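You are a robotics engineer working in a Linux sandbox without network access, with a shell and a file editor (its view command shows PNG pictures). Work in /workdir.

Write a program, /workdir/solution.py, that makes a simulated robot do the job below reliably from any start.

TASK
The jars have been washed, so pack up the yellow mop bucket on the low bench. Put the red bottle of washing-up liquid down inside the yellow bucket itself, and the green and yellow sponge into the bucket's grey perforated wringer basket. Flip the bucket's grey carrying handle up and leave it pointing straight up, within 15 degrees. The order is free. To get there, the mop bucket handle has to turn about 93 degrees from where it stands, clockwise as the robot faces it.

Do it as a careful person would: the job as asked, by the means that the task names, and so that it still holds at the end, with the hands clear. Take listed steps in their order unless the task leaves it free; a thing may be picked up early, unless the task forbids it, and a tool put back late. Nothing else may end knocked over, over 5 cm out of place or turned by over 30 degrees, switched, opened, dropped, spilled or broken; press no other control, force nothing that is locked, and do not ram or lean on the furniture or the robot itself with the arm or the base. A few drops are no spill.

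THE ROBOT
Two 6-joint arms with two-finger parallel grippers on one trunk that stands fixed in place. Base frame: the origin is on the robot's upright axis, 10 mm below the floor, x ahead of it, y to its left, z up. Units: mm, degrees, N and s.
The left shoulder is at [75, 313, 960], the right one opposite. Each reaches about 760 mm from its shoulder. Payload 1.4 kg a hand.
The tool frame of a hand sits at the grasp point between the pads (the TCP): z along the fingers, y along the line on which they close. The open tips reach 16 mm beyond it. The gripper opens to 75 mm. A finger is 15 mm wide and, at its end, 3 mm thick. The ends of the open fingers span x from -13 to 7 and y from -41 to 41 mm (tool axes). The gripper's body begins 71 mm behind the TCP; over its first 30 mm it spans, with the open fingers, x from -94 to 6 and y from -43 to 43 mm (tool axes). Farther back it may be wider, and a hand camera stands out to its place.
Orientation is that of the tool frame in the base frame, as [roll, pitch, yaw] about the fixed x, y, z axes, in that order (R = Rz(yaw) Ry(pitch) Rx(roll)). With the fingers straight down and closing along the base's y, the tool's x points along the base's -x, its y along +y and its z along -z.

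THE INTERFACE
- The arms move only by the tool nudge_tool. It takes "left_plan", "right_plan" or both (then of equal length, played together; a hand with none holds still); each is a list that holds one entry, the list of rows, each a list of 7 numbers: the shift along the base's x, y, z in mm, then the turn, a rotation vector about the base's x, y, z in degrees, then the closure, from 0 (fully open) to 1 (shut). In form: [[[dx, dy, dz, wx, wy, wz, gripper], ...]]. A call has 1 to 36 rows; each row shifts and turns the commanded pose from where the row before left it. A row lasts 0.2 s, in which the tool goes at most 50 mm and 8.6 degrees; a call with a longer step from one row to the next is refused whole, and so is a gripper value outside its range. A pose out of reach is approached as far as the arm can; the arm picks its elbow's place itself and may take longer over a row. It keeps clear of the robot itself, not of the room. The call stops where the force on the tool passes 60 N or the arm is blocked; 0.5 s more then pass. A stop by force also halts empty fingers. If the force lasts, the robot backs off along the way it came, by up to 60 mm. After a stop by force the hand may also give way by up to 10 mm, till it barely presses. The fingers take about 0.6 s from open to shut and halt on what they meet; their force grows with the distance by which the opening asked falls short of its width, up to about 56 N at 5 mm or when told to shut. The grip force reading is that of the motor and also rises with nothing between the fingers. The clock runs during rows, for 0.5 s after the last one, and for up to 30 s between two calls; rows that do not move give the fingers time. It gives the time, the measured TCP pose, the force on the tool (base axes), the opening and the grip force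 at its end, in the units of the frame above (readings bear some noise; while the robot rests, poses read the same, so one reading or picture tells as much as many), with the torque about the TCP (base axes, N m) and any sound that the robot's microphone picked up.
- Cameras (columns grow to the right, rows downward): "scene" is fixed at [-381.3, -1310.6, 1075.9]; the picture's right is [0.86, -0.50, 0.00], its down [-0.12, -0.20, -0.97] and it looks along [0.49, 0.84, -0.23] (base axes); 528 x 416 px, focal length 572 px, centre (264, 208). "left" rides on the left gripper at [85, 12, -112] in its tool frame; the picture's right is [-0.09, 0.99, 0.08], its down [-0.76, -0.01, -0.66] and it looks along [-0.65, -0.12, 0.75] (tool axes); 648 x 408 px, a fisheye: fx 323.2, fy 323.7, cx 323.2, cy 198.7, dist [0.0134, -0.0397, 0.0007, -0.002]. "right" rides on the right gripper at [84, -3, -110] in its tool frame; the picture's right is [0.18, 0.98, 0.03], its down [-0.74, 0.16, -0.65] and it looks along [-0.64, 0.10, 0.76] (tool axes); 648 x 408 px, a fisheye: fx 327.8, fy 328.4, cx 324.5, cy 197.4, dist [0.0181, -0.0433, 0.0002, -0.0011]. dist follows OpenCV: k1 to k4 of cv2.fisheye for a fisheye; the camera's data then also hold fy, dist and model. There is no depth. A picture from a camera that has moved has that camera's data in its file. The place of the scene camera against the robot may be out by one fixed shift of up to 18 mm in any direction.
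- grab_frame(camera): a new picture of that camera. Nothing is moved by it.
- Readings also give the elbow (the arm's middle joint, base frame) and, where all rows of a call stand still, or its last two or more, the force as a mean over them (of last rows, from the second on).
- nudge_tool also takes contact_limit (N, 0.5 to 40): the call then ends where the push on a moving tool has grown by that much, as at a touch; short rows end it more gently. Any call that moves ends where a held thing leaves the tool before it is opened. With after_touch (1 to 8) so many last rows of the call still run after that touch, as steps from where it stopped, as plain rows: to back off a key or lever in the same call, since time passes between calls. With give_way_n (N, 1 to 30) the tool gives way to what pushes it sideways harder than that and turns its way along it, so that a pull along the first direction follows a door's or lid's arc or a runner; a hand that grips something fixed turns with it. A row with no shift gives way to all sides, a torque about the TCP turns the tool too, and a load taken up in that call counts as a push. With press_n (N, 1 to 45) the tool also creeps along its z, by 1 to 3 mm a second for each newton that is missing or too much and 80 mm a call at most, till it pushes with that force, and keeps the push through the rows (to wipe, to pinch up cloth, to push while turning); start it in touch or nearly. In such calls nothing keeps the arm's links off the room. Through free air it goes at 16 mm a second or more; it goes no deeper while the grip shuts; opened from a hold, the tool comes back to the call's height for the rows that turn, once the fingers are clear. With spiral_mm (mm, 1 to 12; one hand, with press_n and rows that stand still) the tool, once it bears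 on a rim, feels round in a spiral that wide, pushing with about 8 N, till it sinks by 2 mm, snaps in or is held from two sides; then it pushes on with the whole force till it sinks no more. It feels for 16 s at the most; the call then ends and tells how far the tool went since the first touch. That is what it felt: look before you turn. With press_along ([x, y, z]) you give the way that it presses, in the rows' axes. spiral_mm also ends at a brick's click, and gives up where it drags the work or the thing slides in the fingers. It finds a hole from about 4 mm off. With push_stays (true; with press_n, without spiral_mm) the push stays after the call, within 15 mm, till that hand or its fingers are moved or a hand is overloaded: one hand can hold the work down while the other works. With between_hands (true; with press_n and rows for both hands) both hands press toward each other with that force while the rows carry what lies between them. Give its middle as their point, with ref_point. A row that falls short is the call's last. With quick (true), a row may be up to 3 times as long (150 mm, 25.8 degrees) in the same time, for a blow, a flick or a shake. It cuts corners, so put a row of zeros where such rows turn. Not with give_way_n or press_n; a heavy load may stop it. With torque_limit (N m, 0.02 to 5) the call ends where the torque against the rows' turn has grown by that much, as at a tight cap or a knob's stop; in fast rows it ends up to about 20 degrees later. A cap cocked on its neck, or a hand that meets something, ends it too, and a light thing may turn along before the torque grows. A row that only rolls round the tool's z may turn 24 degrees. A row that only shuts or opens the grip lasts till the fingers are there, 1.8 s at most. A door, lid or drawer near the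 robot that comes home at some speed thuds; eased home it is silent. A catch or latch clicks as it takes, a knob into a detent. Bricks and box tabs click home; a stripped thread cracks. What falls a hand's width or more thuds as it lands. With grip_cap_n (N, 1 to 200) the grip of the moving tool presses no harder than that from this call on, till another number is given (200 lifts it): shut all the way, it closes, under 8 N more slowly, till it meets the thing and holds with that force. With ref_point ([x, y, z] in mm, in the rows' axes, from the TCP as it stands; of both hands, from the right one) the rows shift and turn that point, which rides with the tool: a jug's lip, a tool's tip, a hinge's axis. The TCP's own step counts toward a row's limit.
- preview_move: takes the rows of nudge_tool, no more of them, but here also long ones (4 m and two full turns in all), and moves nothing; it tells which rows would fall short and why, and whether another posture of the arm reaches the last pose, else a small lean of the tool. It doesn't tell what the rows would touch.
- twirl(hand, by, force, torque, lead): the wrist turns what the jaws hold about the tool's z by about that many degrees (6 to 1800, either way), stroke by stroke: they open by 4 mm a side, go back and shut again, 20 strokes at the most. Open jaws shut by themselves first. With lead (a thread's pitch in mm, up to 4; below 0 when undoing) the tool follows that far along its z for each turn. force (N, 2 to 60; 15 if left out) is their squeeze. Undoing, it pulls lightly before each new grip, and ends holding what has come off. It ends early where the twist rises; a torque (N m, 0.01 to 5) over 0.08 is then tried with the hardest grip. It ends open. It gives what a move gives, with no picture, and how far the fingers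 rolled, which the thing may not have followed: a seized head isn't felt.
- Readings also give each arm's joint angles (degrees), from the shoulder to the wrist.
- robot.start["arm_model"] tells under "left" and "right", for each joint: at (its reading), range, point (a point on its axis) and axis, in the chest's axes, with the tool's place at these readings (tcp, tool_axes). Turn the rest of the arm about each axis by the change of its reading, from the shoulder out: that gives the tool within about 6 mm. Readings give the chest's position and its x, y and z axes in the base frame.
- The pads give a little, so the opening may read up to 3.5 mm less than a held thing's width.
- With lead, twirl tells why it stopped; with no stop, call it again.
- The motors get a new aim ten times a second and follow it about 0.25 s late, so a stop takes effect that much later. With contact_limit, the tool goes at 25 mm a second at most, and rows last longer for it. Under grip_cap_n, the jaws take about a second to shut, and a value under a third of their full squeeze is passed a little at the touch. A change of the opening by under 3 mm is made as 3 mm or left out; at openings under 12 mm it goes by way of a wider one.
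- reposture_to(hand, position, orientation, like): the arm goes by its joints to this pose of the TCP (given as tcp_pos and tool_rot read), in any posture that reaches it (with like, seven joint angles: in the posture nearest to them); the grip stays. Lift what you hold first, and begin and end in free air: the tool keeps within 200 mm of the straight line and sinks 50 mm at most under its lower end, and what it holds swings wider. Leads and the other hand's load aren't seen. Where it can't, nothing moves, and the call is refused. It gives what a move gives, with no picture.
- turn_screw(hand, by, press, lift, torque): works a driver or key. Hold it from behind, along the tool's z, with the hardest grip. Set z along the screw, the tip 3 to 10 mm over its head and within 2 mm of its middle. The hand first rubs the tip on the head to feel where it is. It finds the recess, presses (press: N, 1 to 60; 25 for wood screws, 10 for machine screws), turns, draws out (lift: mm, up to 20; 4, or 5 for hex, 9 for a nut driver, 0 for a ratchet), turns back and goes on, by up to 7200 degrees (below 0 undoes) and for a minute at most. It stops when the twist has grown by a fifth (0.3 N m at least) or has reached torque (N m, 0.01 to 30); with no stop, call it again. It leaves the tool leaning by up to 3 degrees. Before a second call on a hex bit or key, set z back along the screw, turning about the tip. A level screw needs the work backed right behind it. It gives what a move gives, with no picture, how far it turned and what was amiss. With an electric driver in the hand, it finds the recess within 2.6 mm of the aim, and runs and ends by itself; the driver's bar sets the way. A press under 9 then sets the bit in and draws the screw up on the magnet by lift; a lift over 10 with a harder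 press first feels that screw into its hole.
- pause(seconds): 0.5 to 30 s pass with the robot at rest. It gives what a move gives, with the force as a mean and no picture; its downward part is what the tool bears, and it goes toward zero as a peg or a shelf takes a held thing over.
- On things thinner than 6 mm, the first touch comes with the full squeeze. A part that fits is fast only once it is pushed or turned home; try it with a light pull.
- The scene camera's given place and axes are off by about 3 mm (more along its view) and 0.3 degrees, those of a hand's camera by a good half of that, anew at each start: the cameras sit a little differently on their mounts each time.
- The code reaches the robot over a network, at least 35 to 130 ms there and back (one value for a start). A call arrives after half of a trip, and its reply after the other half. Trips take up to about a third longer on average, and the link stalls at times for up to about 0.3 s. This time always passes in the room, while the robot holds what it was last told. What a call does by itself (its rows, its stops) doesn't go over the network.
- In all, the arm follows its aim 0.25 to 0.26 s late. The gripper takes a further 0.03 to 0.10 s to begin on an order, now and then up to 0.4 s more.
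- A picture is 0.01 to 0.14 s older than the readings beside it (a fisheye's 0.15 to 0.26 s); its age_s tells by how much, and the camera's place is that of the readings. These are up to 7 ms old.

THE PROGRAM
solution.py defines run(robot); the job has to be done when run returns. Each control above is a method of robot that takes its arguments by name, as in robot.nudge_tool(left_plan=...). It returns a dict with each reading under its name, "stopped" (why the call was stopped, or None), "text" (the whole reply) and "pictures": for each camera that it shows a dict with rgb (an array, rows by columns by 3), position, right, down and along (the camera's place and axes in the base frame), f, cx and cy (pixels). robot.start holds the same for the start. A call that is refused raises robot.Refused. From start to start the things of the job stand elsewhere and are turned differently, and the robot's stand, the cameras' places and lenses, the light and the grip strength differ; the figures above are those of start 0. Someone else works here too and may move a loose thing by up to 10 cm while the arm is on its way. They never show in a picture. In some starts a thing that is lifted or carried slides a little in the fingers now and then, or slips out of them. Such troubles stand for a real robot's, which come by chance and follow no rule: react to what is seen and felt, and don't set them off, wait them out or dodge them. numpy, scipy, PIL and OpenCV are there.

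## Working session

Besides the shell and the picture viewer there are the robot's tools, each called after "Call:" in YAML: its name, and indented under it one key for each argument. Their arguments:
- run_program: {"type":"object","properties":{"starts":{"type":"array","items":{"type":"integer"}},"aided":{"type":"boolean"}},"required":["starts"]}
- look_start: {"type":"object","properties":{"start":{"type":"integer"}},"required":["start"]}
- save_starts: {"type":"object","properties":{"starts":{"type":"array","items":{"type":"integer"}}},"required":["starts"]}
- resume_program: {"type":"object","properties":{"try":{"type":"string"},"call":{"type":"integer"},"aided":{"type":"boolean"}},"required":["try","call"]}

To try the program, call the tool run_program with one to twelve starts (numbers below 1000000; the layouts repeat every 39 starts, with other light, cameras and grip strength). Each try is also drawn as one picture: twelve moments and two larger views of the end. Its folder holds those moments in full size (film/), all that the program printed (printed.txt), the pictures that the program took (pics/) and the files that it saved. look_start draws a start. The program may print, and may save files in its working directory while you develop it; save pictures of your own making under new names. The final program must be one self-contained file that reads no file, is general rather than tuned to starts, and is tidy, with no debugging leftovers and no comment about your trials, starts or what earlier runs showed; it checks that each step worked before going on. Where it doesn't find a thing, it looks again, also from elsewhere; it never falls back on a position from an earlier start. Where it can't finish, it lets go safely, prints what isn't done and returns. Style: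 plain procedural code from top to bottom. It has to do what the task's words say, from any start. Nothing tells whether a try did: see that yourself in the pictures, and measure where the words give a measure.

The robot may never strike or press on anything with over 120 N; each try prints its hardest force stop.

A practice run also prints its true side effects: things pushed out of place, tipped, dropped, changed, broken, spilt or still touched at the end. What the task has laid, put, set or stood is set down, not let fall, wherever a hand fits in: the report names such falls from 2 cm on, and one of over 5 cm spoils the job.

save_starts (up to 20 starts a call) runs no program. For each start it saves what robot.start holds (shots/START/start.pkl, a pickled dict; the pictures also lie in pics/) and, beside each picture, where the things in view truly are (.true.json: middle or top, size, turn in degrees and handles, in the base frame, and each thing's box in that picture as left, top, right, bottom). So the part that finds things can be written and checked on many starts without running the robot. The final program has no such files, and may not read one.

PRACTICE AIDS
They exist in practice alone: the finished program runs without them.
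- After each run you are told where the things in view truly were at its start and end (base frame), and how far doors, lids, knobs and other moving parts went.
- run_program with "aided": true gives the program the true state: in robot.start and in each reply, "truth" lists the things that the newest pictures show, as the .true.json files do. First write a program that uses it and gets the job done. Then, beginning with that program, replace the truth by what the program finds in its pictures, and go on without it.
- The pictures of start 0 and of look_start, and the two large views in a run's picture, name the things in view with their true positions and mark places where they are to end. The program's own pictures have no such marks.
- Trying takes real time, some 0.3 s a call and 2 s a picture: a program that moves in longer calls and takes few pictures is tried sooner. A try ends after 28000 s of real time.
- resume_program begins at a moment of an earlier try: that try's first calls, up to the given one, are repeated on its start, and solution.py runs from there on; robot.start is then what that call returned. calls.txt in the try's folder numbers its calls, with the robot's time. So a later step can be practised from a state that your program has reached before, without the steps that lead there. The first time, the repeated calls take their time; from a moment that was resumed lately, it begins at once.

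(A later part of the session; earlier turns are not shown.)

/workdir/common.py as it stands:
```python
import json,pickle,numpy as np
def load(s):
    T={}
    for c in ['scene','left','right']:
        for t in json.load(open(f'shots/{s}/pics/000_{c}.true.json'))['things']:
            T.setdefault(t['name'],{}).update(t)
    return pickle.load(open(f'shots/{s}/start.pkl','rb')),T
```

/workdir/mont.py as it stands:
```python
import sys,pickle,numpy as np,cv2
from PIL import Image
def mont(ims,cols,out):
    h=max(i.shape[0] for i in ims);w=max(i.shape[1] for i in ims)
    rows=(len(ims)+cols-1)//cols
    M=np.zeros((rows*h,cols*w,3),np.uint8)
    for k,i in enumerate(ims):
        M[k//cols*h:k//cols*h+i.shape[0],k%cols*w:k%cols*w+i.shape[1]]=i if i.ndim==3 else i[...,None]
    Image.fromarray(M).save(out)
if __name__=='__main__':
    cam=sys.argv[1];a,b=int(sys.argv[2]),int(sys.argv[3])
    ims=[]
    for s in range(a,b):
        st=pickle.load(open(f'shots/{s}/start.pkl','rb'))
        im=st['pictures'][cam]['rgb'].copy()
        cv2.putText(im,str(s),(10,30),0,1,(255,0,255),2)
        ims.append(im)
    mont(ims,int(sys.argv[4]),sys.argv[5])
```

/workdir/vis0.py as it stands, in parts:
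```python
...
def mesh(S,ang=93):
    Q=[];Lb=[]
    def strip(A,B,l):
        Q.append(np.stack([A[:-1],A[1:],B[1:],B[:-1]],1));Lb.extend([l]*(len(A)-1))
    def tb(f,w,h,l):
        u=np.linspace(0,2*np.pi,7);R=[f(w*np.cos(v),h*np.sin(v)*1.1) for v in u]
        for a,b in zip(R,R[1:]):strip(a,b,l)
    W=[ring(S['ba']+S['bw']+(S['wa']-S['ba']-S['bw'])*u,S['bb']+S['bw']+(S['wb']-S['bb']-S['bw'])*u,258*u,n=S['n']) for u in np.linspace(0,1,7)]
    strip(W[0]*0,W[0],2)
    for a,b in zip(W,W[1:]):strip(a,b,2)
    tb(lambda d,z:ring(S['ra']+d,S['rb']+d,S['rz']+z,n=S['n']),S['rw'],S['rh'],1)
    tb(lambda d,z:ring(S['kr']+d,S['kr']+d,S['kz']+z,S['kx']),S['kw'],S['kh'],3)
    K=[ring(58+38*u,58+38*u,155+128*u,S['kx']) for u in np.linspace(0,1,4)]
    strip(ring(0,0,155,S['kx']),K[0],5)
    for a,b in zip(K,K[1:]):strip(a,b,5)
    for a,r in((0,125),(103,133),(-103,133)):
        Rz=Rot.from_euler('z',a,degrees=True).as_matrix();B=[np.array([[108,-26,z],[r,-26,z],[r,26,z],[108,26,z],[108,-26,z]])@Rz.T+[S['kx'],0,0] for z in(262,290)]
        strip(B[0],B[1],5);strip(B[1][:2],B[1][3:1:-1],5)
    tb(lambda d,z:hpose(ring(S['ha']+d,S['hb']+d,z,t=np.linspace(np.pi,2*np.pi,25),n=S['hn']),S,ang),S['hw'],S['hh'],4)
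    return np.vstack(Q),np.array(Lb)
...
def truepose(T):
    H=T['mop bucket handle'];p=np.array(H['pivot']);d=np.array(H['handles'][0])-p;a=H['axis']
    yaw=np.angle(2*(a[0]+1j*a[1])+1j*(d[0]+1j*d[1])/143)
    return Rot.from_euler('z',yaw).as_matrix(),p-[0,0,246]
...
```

View /workdir/v/a.png

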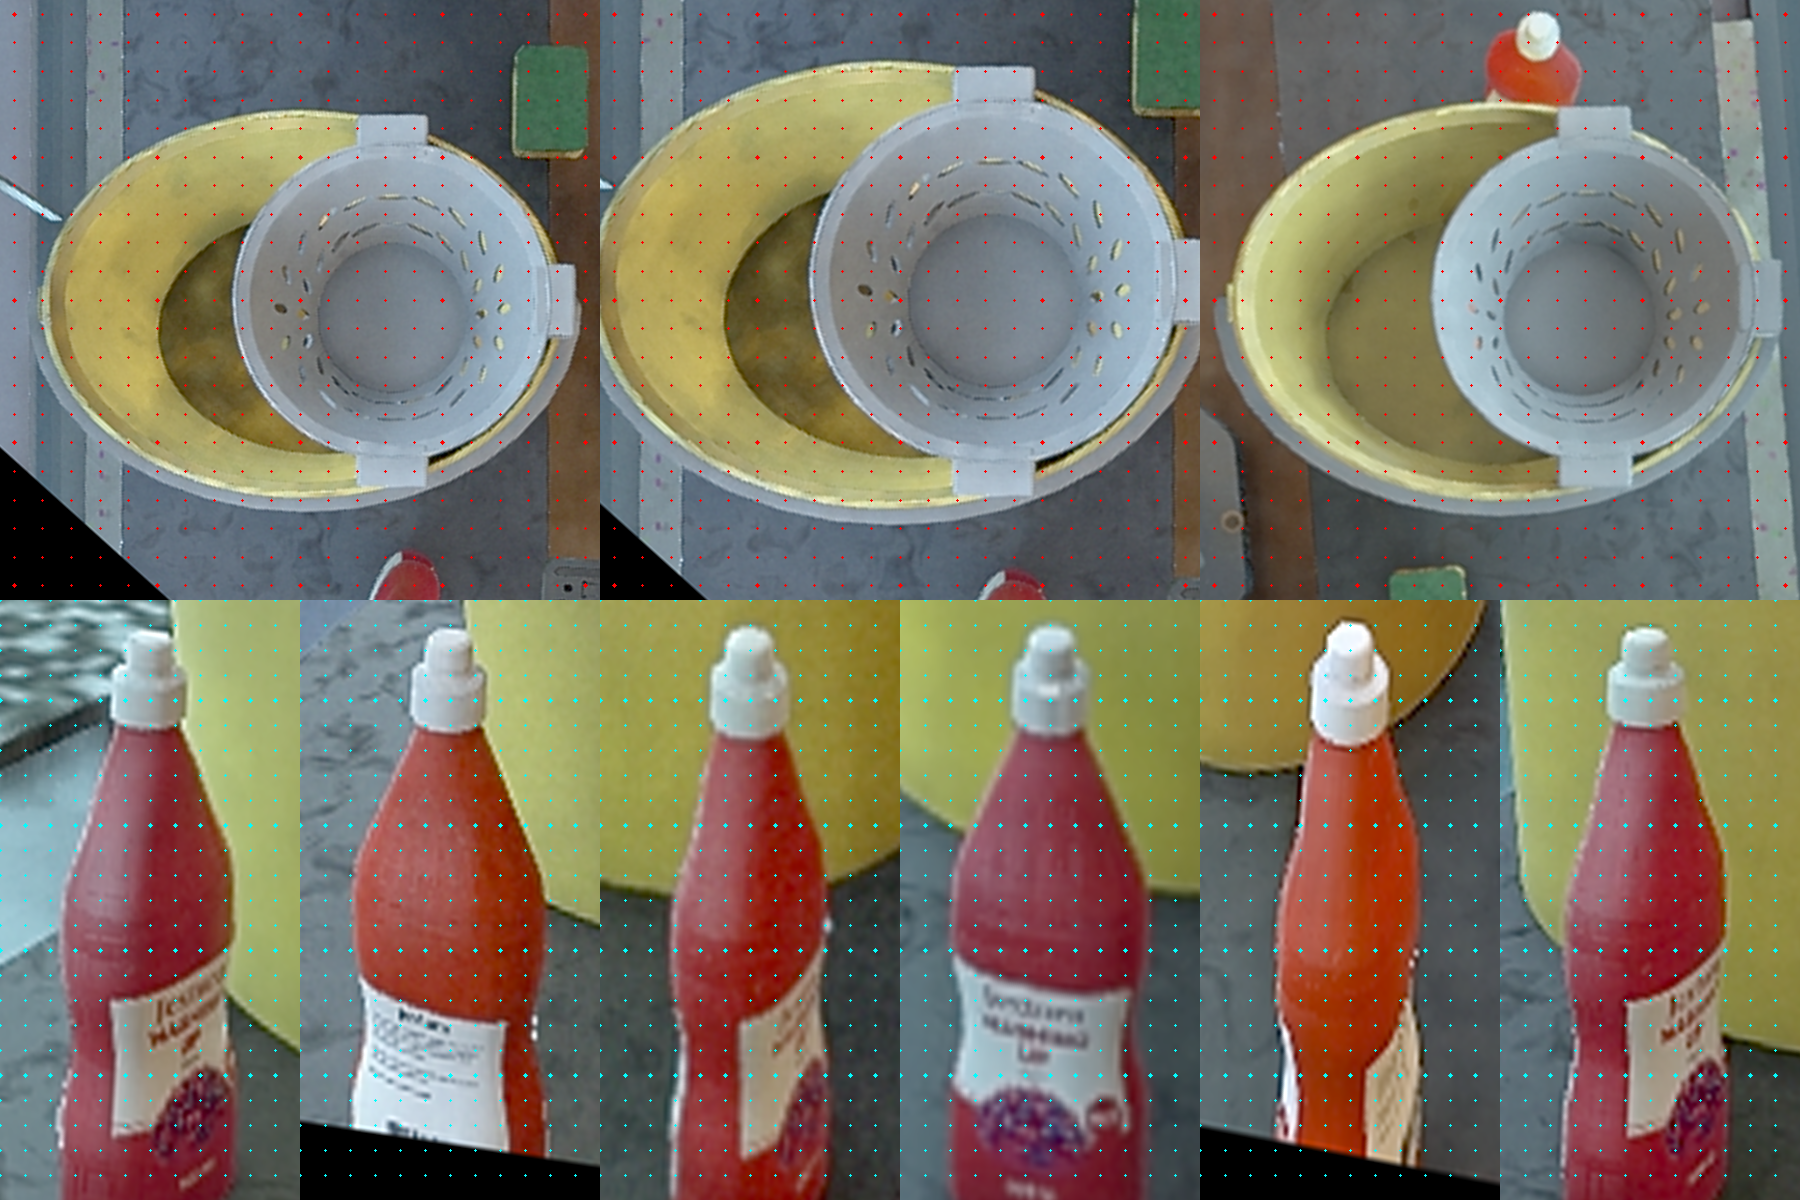

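```bash
cd /workdir; sed -i 's/((0,125),(103,133),(-103,133))/((0,130),(90,130),(-90,130))/; s/ring(58+38\*u,58+38\*u/ring(65+40*u,65+40*u/' vis0.py; cp D3.pkl D2.pkl; M=c python3 f4.py | sed 2d
mkdir -p src; cat > src/a_head.py <<'E'
"""Packs the mop bucket: bottle into the bucket, sponge into the wringer basket, handle upright.

Lengths are in mm and angles in degrees; a pose is a 4 x 4 matrix. The dict `w` holds all that is known about
the robot and the room. The bucket's frame lies on the bench under its middle, with x toward the basket.
"""
import cv2
import numpy as np
from scipy.ndimage import map_coordinates
from scipy.spatial.transform import Rotation

UP = np.array([0.0, 0.0, 1.0])

# The arms. Joints: azimuth, shoulder, elbow, wrist pitch, wrist yaw, roll.
SIDE = {'left': 1.0, 'right': -1.0}
ARM_BASE = {hand: np.array([60.0, 300.0 * side, 960.0]) for hand, side in SIDE.items()}
SHOULDER, UPPER_ARM, FOREARM, WRIST, TOOL_Z, TOOL_X, ELBOW_BEND = 20.0, 264.0, 252.2, 74.0, 166.5, 44.0, 13.76
JOINT_MIN = np.array([-140.0, -80.0, 20.0, -88.0, 10.0, -118.0])
JOINT_MAX = np.array([140.0, 118.0, 170.0, 88.0, 170.0, 118.0])
OPEN = 75.0

# The bucket: half-axes and heights of its rings.
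RIM, FOOT, WALL_TOP = (183.5, 134.8, 260.7), (153.8, 112.9, 4.0), (177.8, 131.3, 258.0)
BASKET_X, BASKET_RIM, BASKET_FLOOR = 64.5, (107.5, 107.5, 289.5), (64.0, 64.0, 157.0)
HANDLE, HANDLE_BAR, HINGE_Z, HANDLE_DOWN = (194.5, 143.0, 0.0), (8.7, 4.3), 246.0, 93.0


# ---------------------------------------------------------------- poses and kinematics

def unit(v):
    v = np.asarray(v, float)
    return v / (np.linalg.norm(v, axis=-1, keepdims=True) + 1e-12)


def sin(a):
    return np.sin(np.radians(a))


def cos(a):
    return np.cos(np.radians(a))


def atan2(y, x):
    return np.degrees(np.arctan2(y, x))


def vec(x, y, z):
    return np.stack(np.broadcast_arrays(x, y, z), -1).astype(float)


def pose(axes=np.eye(3), place=(0, 0, 0)):
    place = np.asarray(place, float)
    T = np.zeros(np.broadcast_shapes(axes.shape[:-2], place.shape[:-1]) + (4, 4))
    T[..., :3, :3], T[..., :3, 3], T[..., 3, 3] = axes, place, 1
    return T


def shift(place):
    return pose(place=place)


def turn(rotvec):
    rotvec = np.array(rotvec, float)
    axes = Rotation.from_rotvec(rotvec.reshape(-1, 3), degrees=True).as_matrix()
    return pose(axes.reshape(rotvec.shape + (3,)))


def turn_between(A, B):
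    return Rotation.from_matrix(B[..., :3, :3] @ np.swapaxes(A[..., :3, :3], -1, -2)).as_rotvec(degrees=True)


def inv(T):
    axes = np.swapaxes(T[..., :3, :3], -1, -2)
    return pose(axes, -(axes @ T[..., :3, 3:])[..., 0])


def carry(T, points):
    """Points (n x 3) given in the frame T, in the frame that T is given in."""
    return points @ np.swapaxes(T[..., :3, :3], -1, -2) + T[..., None, :3, 3]


def arm_shape(hand, q):
    """The tool's pose, and the elbow, the wrist's two joints and its motor."""
    out, across = vec(cos(q[..., 0]), sin(q[..., 0]), 0), vec(-sin(q[..., 0]), cos(q[..., 0]), 0)
    shoulder, elbow, pitch, yaw, roll = (q[..., i:i + 1] for i in range(1, 6))
    upper, fore, link, x0 = (sin(a) * out + cos(a) * UP for a in (
        shoulder, shoulder + elbow - ELBOW_BEND, shoulder + elbow + pitch, shoulder + elbow + pitch + 90))
    at_elbow = ARM_BASE[hand] + SHOULDER * out + UPPER_ARM * upper
    at_pitch = at_elbow + FOREARM * fore
    at_yaw = at_pitch + WRIST * link
    z = sin(yaw) * link + cos(yaw) * across
    x = cos(roll) * x0 + sin(roll) * np.cross(z, x0)
    tool = pose(np.stack([x, np.cross(z, x), z], -1), at_yaw + TOOL_Z * z + TOOL_X * x)
    return tool, (at_elbow, at_pitch, at_yaw, at_yaw - 58 * x0)


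def arm_joints(hand, T):
    """Joint angles for a tool pose. Beyond reach the elbow's angle goes on falling, below its range."""
    x, z = T[..., :3, 0], T[..., :3, 2]
    wrist = T[..., :3, 3] - TOOL_Z * z - TOOL_X * x - ARM_BASE[hand]
    azimuth = atan2(wrist[..., 1], wrist[..., 0])
    out, across = vec(cos(azimuth), sin(azimuth), 0), vec(-sin(azimuth), cos(azimuth), 0)
    yaw = np.degrees(np.arccos(np.clip((z * across).sum(-1), -1, 1)))
    link = atan2((z * out).sum(-1), z[..., 2]) % 360
    r, h = (wrist * out).sum(-1) - SHOULDER - WRIST * sin(link), wrist[..., 2] - WRIST * cos(link)
    c = (r * r + h * h - UPPER_ARM ** 2 - FOREARM ** 2) / (2 * UPPER_ARM * FOREARM)
    bend = np.degrees(np.arccos(np.clip(c, -1, 1)))
    shoulder = atan2(r, h) - atan2(FOREARM * sin(bend), UPPER_ARM + FOREARM * cos(bend))
    x0 = vec(cos(link) * cos(azimuth), cos(link) * sin(azimuth), -sin(link))
    roll = atan2((x * np.cross(z, x0)).sum(-1), (x * x0).sum(-1))
    elbow = bend + ELBOW_BEND
    return np.stack([azimuth, shoulder, elbow - 100 * np.maximum(c - 1, 0), link - shoulder - elbow, yaw, roll], -1)
E
cat > src/b_cam.py <<'E'


# ---------------------------------------------------------------- what is truly where
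# One Kalman filter holds the bucket's place and turn, the scene camera's error, and for each arm the errors of
# its six joint readings and a shift. Every picture of the bucket improves all of them.

SLOT = {'bucket': np.arange(0, 4), 'scene': np.arange(4, 10), 'left': np.arange(10, 19), 'right': np.arange(19, 28)}
DRIFT = {'scene': np.zeros(6), 'left': np.r_[[0.12] * 3, [0.3] * 3, [0.7] * 3]}
DRIFT['right'] = DRIFT['left']


def first_covariance():
    """Joint errors turn a hand by degrees, yet they largely cancel in the place of its fingertips."""
    cov = np.diag(np.r_[100, 100, 30, 30, [0.3] * 3, [8] * 3, ([2.5] * 6 + [3] * 3) * 2] ** 2.0)
    q = np.array([0.0, 45, 90, 35, 90, 0])
    lever = (arm_shape('left', q + np.eye(6))[0] - arm_shape('left', q)[0])[:, :3, 3] / [4, 7, 4]
    for hand in SIDE:
        joints = np.ix_(SLOT[hand][:6], SLOT[hand][:6])
        cov[joints] = np.linalg.inv(np.linalg.inv(cov[joints]) + lever @ lever.T)
    return cov


def bucket_pose(state):
    return shift(state[..., :3]) @ turn(vec(0, 0, state[..., 3]))


def read_pose(w, hand):
    axes = Rotation.from_euler('xyz', w['read'][hand + '_tool_rot'], degrees=True).as_matrix()
    return pose(axes, w['read'][hand + '_tcp_pos'])


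def true_pose(state, hand, q):
    """Where the tool truly is when its joints read q."""
    error = state[..., SLOT[hand]]
    return shift(error[..., 6:]) @ arm_shape(hand, q + error[..., :6])[0]


def joints_for(w, hand, T):
    """What the joints have to read for the tool to be truly at T, and the degrees they then have to spare."""
    error = w['state'][SLOT[hand]]
    true = arm_joints(hand, shift(-error[6:]) @ T)
    q = true - error[:6]
    return q, np.minimum(np.minimum(q - JOINT_MIN, JOINT_MAX - q).min(-1), true[..., 2] - JOINT_MIN[2])


def joints_now(w, hand):
    return arm_joints(hand, read_pose(w, hand))


def tool_pose(w, hand):
    return true_pose(w['state'], hand, joints_now(w, hand))


# ---------------------------------------------------------------- pictures

def project(view, points):
    """Pixels of points given in the camera's frame."""
    r = np.hypot(points[..., 0], points[..., 1]) + 1e-9
    if view.get('model') == 'fisheye':
        t = np.minimum(np.arctan2(r, points[..., 2]), 1.45)
        scale = t * np.polyval([*view['dist'][::-1], 1], t * t) / r
    else:
        scale = 1 / np.maximum(points[..., 2], 1)
    return points[..., :2] * scale[..., None] * [view['f'], view.get('fy', view['f'])] + [view['cx'], view['cy']]


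def sight(view, pixels):
    """Directions, in the camera's frame, in which pixels look."""
    xy = (np.asarray(pixels, float) - [view['cx'], view['cy']]) / [view['f'], view.get('fy', view['f'])]
    d = np.linalg.norm(xy, axis=-1) + 1e-9
    if view.get('model') == 'fisheye':
        t = np.linspace(0, 1.45, 400)
        return unit(vec(xy[..., 0], xy[..., 1], d / np.tan(np.interp(d, t * np.polyval([*view['dist'][::-1], 1], t * t), t))))
    return unit(vec(xy[..., 0], xy[..., 1], 1))


def sample(image, pixels, order=1):
    return map_coordinates(image, [pixels[..., 1], pixels[..., 0]], order=order)


def outline(view, solids):
    """The pixels covered by convex solids, each given by points in the camera's frame."""
    mask = np.zeros(view['rgb'].shape[:2], np.uint8)
    for points in solids:
        cv2.fillConvexPoly(mask, cv2.convexHull(np.round(project(view, points) * 16).astype(np.int32)), 1, 8, 4)
    return mask


def make_view(w, camera, picture):
    """A picture with its camera's data, its colour maps and the part of it that the gripper leaves free."""
    view = dict(picture, camera=camera)
    u, _, v = np.linalg.svd(np.column_stack([picture['right'], picture['down'], picture['along']]))
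    view['given'] = pose(u @ v, picture['position'])
    free = np.ones(view['rgb'].shape[:2], np.uint8)
    if camera in SIDE:
        view['joints'] = joints_now(w, camera)
        view['mount'] = w['mount'][camera] = inv(read_pose(w, camera)) @ view['given']
        finger = np.array([[-9, -1, 17], [8, -1, 15], [8, 3, 15], [9, -1, -68], [9, 25, -68], [9, 24, -52],
                           [-96, -1, -68], [-96, -1, -55]]) + [0, w['read'][camera + '_width'] / 2, 0]
        body = vec(*np.meshgrid([-60, 9], np.linspace(-62, 62, 7), [-63, -120])).reshape(-1, 3)
        free -= outline(view, [carry(inv(view['mount']), part) for part in (finger, finger * [1, -1, 1], body)])
        rows, columns = np.indices(free.shape)
        free[np.hypot(columns - view['cx'], rows - view['cy']) > 1.02 * view['f']] = 0
    view['free'] = cv2.erode(free, np.ones((7, 7), np.uint8), borderValue=0).astype(np.float32)
    r, g, b = cv2.split(cv2.GaussianBlur(view['rgb'].astype(np.float32), (0, 0), 0.6))
    yellow = np.minimum(r, 1.3 * g) - b - 2 * np.maximum(0, g - 1.15 * r) - np.maximum(0, r - 1.5 * g)
    view['yellow'] = np.clip(yellow / (np.maximum(r, g) + 12) / 0.6, 0, 1)
    view['chroma'] = (r ** 1.5 + g ** 1.5) / 2 - b ** 1.5
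    return view


def camera_pose(state, view):
    if view['camera'] in SIDE:
        return true_pose(state, view['camera'], view['joints']) @ view['mount']
    error = state[..., SLOT['scene']]
    return shift(error[..., 3:]) @ view['given'] @ turn(error[..., :3])
E
cat > src/c_bucket.py <<'E'


# ---------------------------------------------------------------- seeing the bucket

def ring(size, angles, x=0.0):
    return vec(x + size[0] * cos(angles), size[1] * sin(angles), size[2])


def handle_frame(angle):
    """The handle's frame in the bucket's, at an angle from upright. The bow lies toward its -y."""
    return shift(HINGE_Z * UP) @ turn(vec(np.asarray(angle) - 90, 0, 0))


def bucket_tubes(angle):
    """Rim, foot, basket rim and handle, as (frame, centre line, half-width, half-height)."""
    return [(pose(), ring(RIM, np.linspace(0, 360, 121)), 4.8, 8.1),
            (pose(), ring(FOOT, np.linspace(0, 360, 61)), 4.0, 4.0),
            (pose(), ring(BASKET_RIM, np.linspace(0, 360, 73), BASKET_X), 4.0, 1.5),
            (handle_frame(angle), ring(HANDLE, np.linspace(180, 360, 61)), *HANDLE_BAR)]


def draw_bucket(view, in_camera, angle):
    """Which part shows in each pixel: 1 rim, 2 wall, 3 basket rim, 4 handle, 5 the rest of the basket."""
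    around = np.linspace(0, 360, 49)
    wall = np.linspace(np.add(FOOT, [4, 4, -2]), WALL_TOP, 7)
    basket = np.linspace(BASKET_FLOOR, np.add(BASKET_RIM, -3), 4)
    parts = [(2, [ring(size, around) for size in [(0, 0, 0), *wall]]),
             (5, [ring(size, around, BASKET_X) for size in [(0, 0, BASKET_FLOOR[2]), *basket]])]
    for direction in (-90, 0, 90):
        clip = vec([[108], [130], [130], [108]], [-25, 25], [[290], [290], [262], [262]])
        parts.append((5, carry(shift([BASKET_X, 0, 0]) @ turn(direction * UP), clip)))
    for label, (frame, line, width, height) in enumerate(bucket_tubes(angle), 1):
        side = np.cross(unit(np.gradient(line, axis=0)), UP)
        parts.append((label, [carry(frame, line + width * cos(a) * side + 1.1 * height * sin(a) * UP)[::2]
                              for a in range(0, 361, 60)]))
    quads, labels = [], []
    for label, grid in parts:
        grid = np.array(grid)
        quads.extend(np.stack([grid[:-1, :-1], grid[:-1, 1:], grid[1:, 1:], grid[1:, :-1]], 2).reshape(-1, 4, 3))
        labels.extend([label] * (len(quads) - len(labels)))
    quads = carry(in_camera, np.array(quads))
    corners = np.round(project(view, quads) * 16).astype(np.int32)
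    image = np.zeros(view['free'].shape, np.uint8)
    for i in np.argsort(-np.linalg.norm(quads.mean(1), axis=1)):
        cv2.fillConvexPoly(image, corners[i], labels[i], 8, 4)
    return image


def bucket_contours(eye, angle):
    """Points on the contours seen from `eye`, their outward normals and their parts' labels."""
    found = []
    for label, (frame, line, width, height) in enumerate(bucket_tubes(angle), 1):
        line, up = carry(frame, line), frame[:3, 2]
        along = unit(np.gradient(line, axis=0))
        side, normal = np.cross(along, up), unit(np.cross(along, line - eye))
        a, b = width * (normal * side).sum(1, keepdims=True), height * (normal * up).sum(1, keepdims=True)
        offset = (width * a * side + height * b * up) / np.hypot(a, b)
        found += [(line + s * offset, s * normal, np.full(len(line), label)) for s in (1, -1)]
    low, high = ring(np.add(FOOT, [4, 4, 0]), np.arange(361)), ring(WALL_TOP, np.arange(361))
    normal = unit(np.cross(np.gradient(low + high, axis=0), high - low))
    for i in np.nonzero(np.diff((normal * ((low + high) / 2 - eye)).sum(1) > 0))[0]:
        found.append((np.linspace(low[i], high[i], 18)[1:15], np.tile(normal[i], (14, 1)), np.full(14, 2)))
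    return [np.concatenate(column) for column in zip(*found)]


def match_edges(view, in_camera, angle, reach):
    """For the contour points with yellow on just one side: the nearest such edge within `reach` pixels."""
    points, normals, labels = bucket_contours(inv(in_camera)[:3, 3], angle)
    drawn = draw_bucket(view, in_camera, angle)
    pixels = project(view, carry(in_camera, points))
    across = unit(project(view, carry(in_camera, points + normals)) - pixels)
    inner, outer, beyond = (sample(drawn, pixels + d * across, 0) for d in (-1.2, 2.2, 4))
    is_yellow = np.array([False, True, True, False, False, False])
    keep = (inner == labels) & (is_yellow[outer] != is_yellow[labels]) & (is_yellow[beyond] == is_yellow[outer])
    keep &= sample(view['free'], pixels, 0) > 0
    points, pixels, across = points[keep], pixels[keep], across[keep] * np.where(is_yellow[labels[keep]], -1, 1)[:, None]
    steps, taps = np.arange(-reach - 1.5, reach + 1.6, 0.25), np.arange(-6, 7)
    kernel = taps * np.exp(-taps ** 2 / 18) / 8.1
    scan = pixels[:, None] + steps[:, None] * across[:, None]
    coarse, fine = (np.lib.stride_tricks.sliding_window_view(sample(view[key], scan), 13, axis=1) @ kernel
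                    for key in ('yellow', 'chroma'))
    steps = steps[6:-6]
    best = (coarse * np.exp(-0.5 * (steps / reach) ** 2)).argmax(1)
    strong = coarse[np.arange(len(best)), best] > 0.1
    best = np.where(abs(steps - steps[best, None]) <= 2.5, fine, -np.inf).argmax(1)
    return points[strong], (pixels + steps[best, None] * across)[strong], across[strong], len(points)


def fit_bucket(view, state, cov, angle, reaches):
    """One update of the filter. Gives the new state and covariance, and how well the picture bears them out."""
    used = np.r_[SLOT['bucket'], SLOT[view['camera']]]
    nudges = np.vstack([np.zeros(len(state)), 1e-3 * np.eye(len(state))[used]])
    prior, new = np.linalg.inv(cov), state.copy()
    for reach in reaches:
        points, edges, across, expected = match_edges(view, inv(camera_pose(new, view)) @ bucket_pose(new), angle, reach)
        scale = max(reach / 4, 0.7)
        for _ in range(4):
            in_camera = inv(camera_pose(new + nudges, view)) @ bucket_pose(new + nudges)
            miss = ((project(view, carry(in_camera, points)) - edges) * across).sum(-1)
            slope = np.zeros((len(state), len(points)))
            slope[used] = (miss[1:] - miss[0]) / 1e-3
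            weight = 0.25 / (scale ** 2 + miss[0] ** 2)
            information = prior + (slope * weight) @ slope.T
            new -= np.linalg.solve(information, slope @ (weight * miss[0]) + prior @ (new - state))
    hits = int((abs(miss[0]) < 1.2).sum())
    return {'state': new, 'cov': np.linalg.inv(information), 'hits': hits, 'share': hits / max(expected, 1),
            'expected': expected, 'surprise': (new - state) @ prior @ (new - state)}


def guess_buckets(view, state):
    """The few places and turns of the bucket that best explain the yellow in a picture."""
    grid = np.stack(np.meshgrid(np.arange(200, 800, 18), np.arange(-400, 620, 18), [state[2]],
                                np.arange(0, 360, 20)), -1).reshape(-1, 4).astype(float)
    inside = np.vstack([ring((170, 122, 262), np.linspace(95, 265, 9)), ring((125, 95, 262), [135, 180, 225]),
                        ring((135, 95, 30), np.arange(0, 360, 72))])
    basket = ring((75, 75, 290), np.arange(0, 360, 60), BASKET_X)
    around = ring((210, 160, 285), np.arange(0, 360, 30))
    in_camera, score = inv(camera_pose(state, view)) @ bucket_pose(grid), 0
    evidence = cv2.GaussianBlur((np.clip(3 * view['yellow'] - 1, 0, 1) - 0.4) * view['free'], (0, 0), 2)
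    for points, weight in ((inside, 1.3), (basket, -0.6), (around, -0.7)):
        score = score + weight * sample(evidence, project(view, carry(in_camera, points)), 0).mean(1)
    guesses = []
    for _ in range(3):
        guesses.append(grid[score.argmax()])
        apart = grid - guesses[-1]
        score[(np.hypot(apart[:, 0], apart[:, 1]) < 80) & (cos(apart[:, 3]) > 0.7)] = -np.inf
    return guesses


def search_bucket(w, views):
    """Finds the bucket anew, wherever it stands, as the guess that all the views bear out best."""
    best = (0, None)
    for first in views:
        for guess in guess_buckets(first, w['state']):
            fit = {'state': np.r_[guess, w['state'][4:]], 'cov': w['cov'].copy()}
            fit['cov'][:4, :4] += np.diag([60.0, 60, 0, 25]) ** 2
            merit = 0
            for view in sorted(views, key=lambda v: v is not first):
                better = fit_bucket(view, fit['state'], fit['cov'], w['handle'], (36, 26, 18, 12, 8, 5, 3))
                if better['hits'] >= 30 and better['share'] > 0.5:
                    fit, merit = better, merit + better['hits'] * better['share'] - better['surprise']
                elif view is first:
                    break
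            best = max(best, (merit, fit), key=lambda entry: entry[0])
    if best[0] < 50:
        return False
    w['state'], w['cov'] = best[1]['state'], best[1]['cov']
    return True


def track_bucket(w, view):
    """Updates the filter from a view. Gives True, False if the view contradicts it, None if it shows too little."""
    for doubt, reaches in (((0.7, 0.7, 0, 0.15), (14, 9, 5, 3, 3)), ((25, 25, 0, 8), (36, 26, 18, 12, 8, 5, 3))):
        drift = np.zeros(len(w['state']))
        drift[SLOT['bucket']], drift[SLOT[view['camera']]] = doubt, DRIFT[view['camera']]
        fit = fit_bucket(view, w['state'], w['cov'] + np.diag(drift ** 2), w['handle'], reaches)
        if fit['hits'] >= 25 and fit['share'] > 0.5 and fit['surprise'] < 30:
            w['state'], w['cov'] = fit['state'], fit['cov']
            return True
        if fit['expected'] < 45:
            return None
    return False
E
cat > t1.py <<'E'
import time,sys
from common import *
exec(''.join(open(f'src/{f}.py').read() for f in ['a_head','b_cam','c_bucket']))
from vis0 import truepose
np.set_printoptions(precision=1,suppress=True,linewidth=200)
def one(s):
    st,T=load(s);Rb,pb=truepose(T);t0=time.process_time()
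    w=dict(read=st,mount={},state=np.r_[500,0,385,np.zeros(25)],cov=first_covariance(),handle=93.)
    V=[make_view(w,c,p) for c,p in st['pictures'].items()]
    ok=search_bucket(w,V);t1=time.process_time()-t0
    e=w['state'][:4]-np.r_[pb,atan2(Rb[1,0],Rb[0,0])];e[3]=(e[3]+180)%360-180
    F=[fit_bucket(v,w['state'],w['cov'],93,(3,)) for v in V]
    return f"{s} {ok} {e} {[(f['hits'],round(f['share'],2)) for f in F]} {t1:.1f}"
from multiprocessing import Pool
for o in Pool(2).map(one,range(40)):print(o)
E
export OMP_NUM_THREADS=1 OPENBLAS_NUM_THREADS=1; time python3 t1.py
```

```text
11372 9692 {'ra': 184.95, 'rb': 136.21, 'rz': 261.8, 'rw': 3.09, 'rh': 7.77, 'ba': 153.67, 'bb': 112.56, 'wa': 178.14, 'wb': 131.47, 'kr': 107.48, 'kz': 291.57, 'kh': -0.05, 'ha': 194.62, 'hb': 142.97, 'hw': 8.73, 'hh': 4.11}
[ 0.1  0.   0.  -2.4  0.8 -7.5] [0.1 0.1 0.1 3.4 4.9 3.2]
[-2.1  0.6  2.1] [3.2 2.9 3.5]
[[6056.  967. 2020. 1740.  606.]
 [5614.  902. 1898. 1573.  586.]
 [4479.  774. 1538. 1093.  546.]]
0 True [ 9.7 -3.9 -5.  -0.9] [(110, 0.77), (108, 0.94), (152, 0.94)] 1.6
1 True [-4.1  2.3 -0.3  0.1] [(141, 0.91), (120, 0.86), (145, 0.8)] 1.5
2 True [-0.6  1.9 -1.3  0. ] [(104, 0.74), (141, 0.82), (74, 0.8)] 1.9
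3 True [-1.6 -1.  -0.9 -0.7] [(109, 0.7), (134, 0.89), (153, 0.88)] 1.7
4 True [ 4.9  2.  -2.7  0.5] [(124, 0.89), (129, 0.84), (134, 0.82)] 1.8
5 True [-3.3 -0.5  4.1 -0.1] [(125, 0.87), (93, 0.88), (142, 0.89)] 1.5
6 True [ 1.9 -0.2 -0.4 -0.4] [(123, 0.89), (140, 0.87), (87, 0.84)] 1.5
7 True [0.8 2.5 1.  0.1] [(183, 0.92), (126, 0.83), (95, 0.87)] 1.8
8 True [ 2.4 -2.2  0.7 -0.4] [(132, 0.85), (142, 0.91), (99, 0.85)] 1.5
9 True [ 0.  -0.5  3.3  0.2] [(124, 0.89), (133, 0.78), (77, 0.86)] 1.4
10 True [ 3.3 -0.3 -5.6 -0.1] [(134, 0.94), (118, 0.87), (142, 0.8)] 1.5
11 True [-1.2  0.6  1.1 -0.5] [(136, 0.9), (193, 0.9), (139, 0.83)] 1.4
12 True [ 0.9 -6.9 -3.3 -0.5] [(131, 0.9), (116, 0.82), (142, 0.8)] 1.5
13 True [ 4.7 -0.2 -5.7  0.4] [(141, 0.57), (113, 0.8), (93, 0.83)] 1.6
14 True [ 2.   0.8 -0.1  0.1] [(105, 0.94), (135, 0.88), (212, 0.91)] 1.9
15 True [ 4.  -0.6  0.4 -0.1] [(108, 0.93), (125, 0.83), (101, 0.83)] 1.5
16 True [ 3.5 -2.8 -0.2  0.2] [(107, 0.88), (141, 0.89), (167, 0.95)] 1.5
17 True [1.6 3.5 1.6 0.1] [(217, 0.98), (113, 0.81), (86, 0.89)] 1.4
18 True [ 4.1 -4.  -4.   0.2] [(148, 0.81), (148, 0.89), (154, 0.85)] 1.7
19 True [ 6.7 -5.2 -5.2 -0.4] [(105, 0.92), (141, 0.78), (120, 0.85)] 1.6
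20 True [ 2.5  1.3 -2.8 -0. ] [(124, 0.82), (157, 0.84), (89, 0.86)] 1.6
21 True [ 3.3 -3.1 -0.7 -0. ] [(103, 0.83), (154, 0.81), (99, 0.82)] 1.9
22 True [ 1.3  0.8  2.2 -0.3] [(126, 0.86), (129, 0.82), (85, 0.89)] 1.9
23 True [ 4.9 -1.7 -0.9 -0.2] [(123, 0.84), (134, 0.8), (107, 0.88)] 1.5
24 True [ 2.6 -0.5 -0.2 -0.6] [(123, 0.95), (129, 0.85), (78, 0.83)] 1.8
25 True [ 0.2 -1.1 -1.   0.6] [(103, 0.9), (135, 0.84), (143, 0.8)] 1.5
26 True [ 1.8 -0.7 -0.3 -0.5] [(135, 0.89), (119, 0.8), (73, 0.82)] 1.8
27 True [ 5.5 -3.1 -2.5 -0.6] [(107, 0.85), (143, 0.79), (129, 0.8)] 1.5
28 True [ 2.7 -1.  -0.4 -0. ] [(133, 0.95), (142, 0.79), (162, 0.87)] 1.7
29 True [3.  1.2 0.1 0.2] [(91, 0.93), (131, 0.92), (139, 0.82)] 1.5
30 True [ 4.5 -1.5 -1.1  0.2] [(211, 0.91), (146, 0.84), (147, 0.79)] 1.8
31 True [ 3.2 -2.1 -2.5 -0.2] [(137, 0.7), (130, 0.82), (99, 0.81)] 2.0
32 True [-1.7  1.9  4.1 -0.4] [(124, 0.86), (131, 0.8), (92, 0.88)] 1.7
33 True [ 5.5  1.8 -4.8  0.2] [(167, 0.88), (113, 0.84), (174, 0.83)] 1.5
34 True [ 1.2 -2.7 -0.6  0.1] [(126, 0.85), (99, 0.84), (119, 0.93)] 1.4
35 True [ 5.4  1.7 -1.7 -1.2] [(146, 0.9), (114, 0.86), (111, 0.92)] 1.4
36 True [ 0.1 -2.5 -0.2 -0.3] [(103, 0.8), (147, 0.83), (145, 0.91)] 1.7
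37 True [ 2.9 -1.4 -1.  -0.6] [(148, 0.88), (142, 0.84), (160, 0.84)] 1.6
38 True [-2.8  0.7  4.8 -0.3] [(110, 0.87), (116, 0.87), (109, 0.85)] 1.3
39 True [ 4.7 -7.3 -3.3 -0.3] [(137, 0.86), (101, 0.88), (192, 0.96)] 1.5
real	0m35.122s
user	1m3.870s
sys	0m1.927s
```

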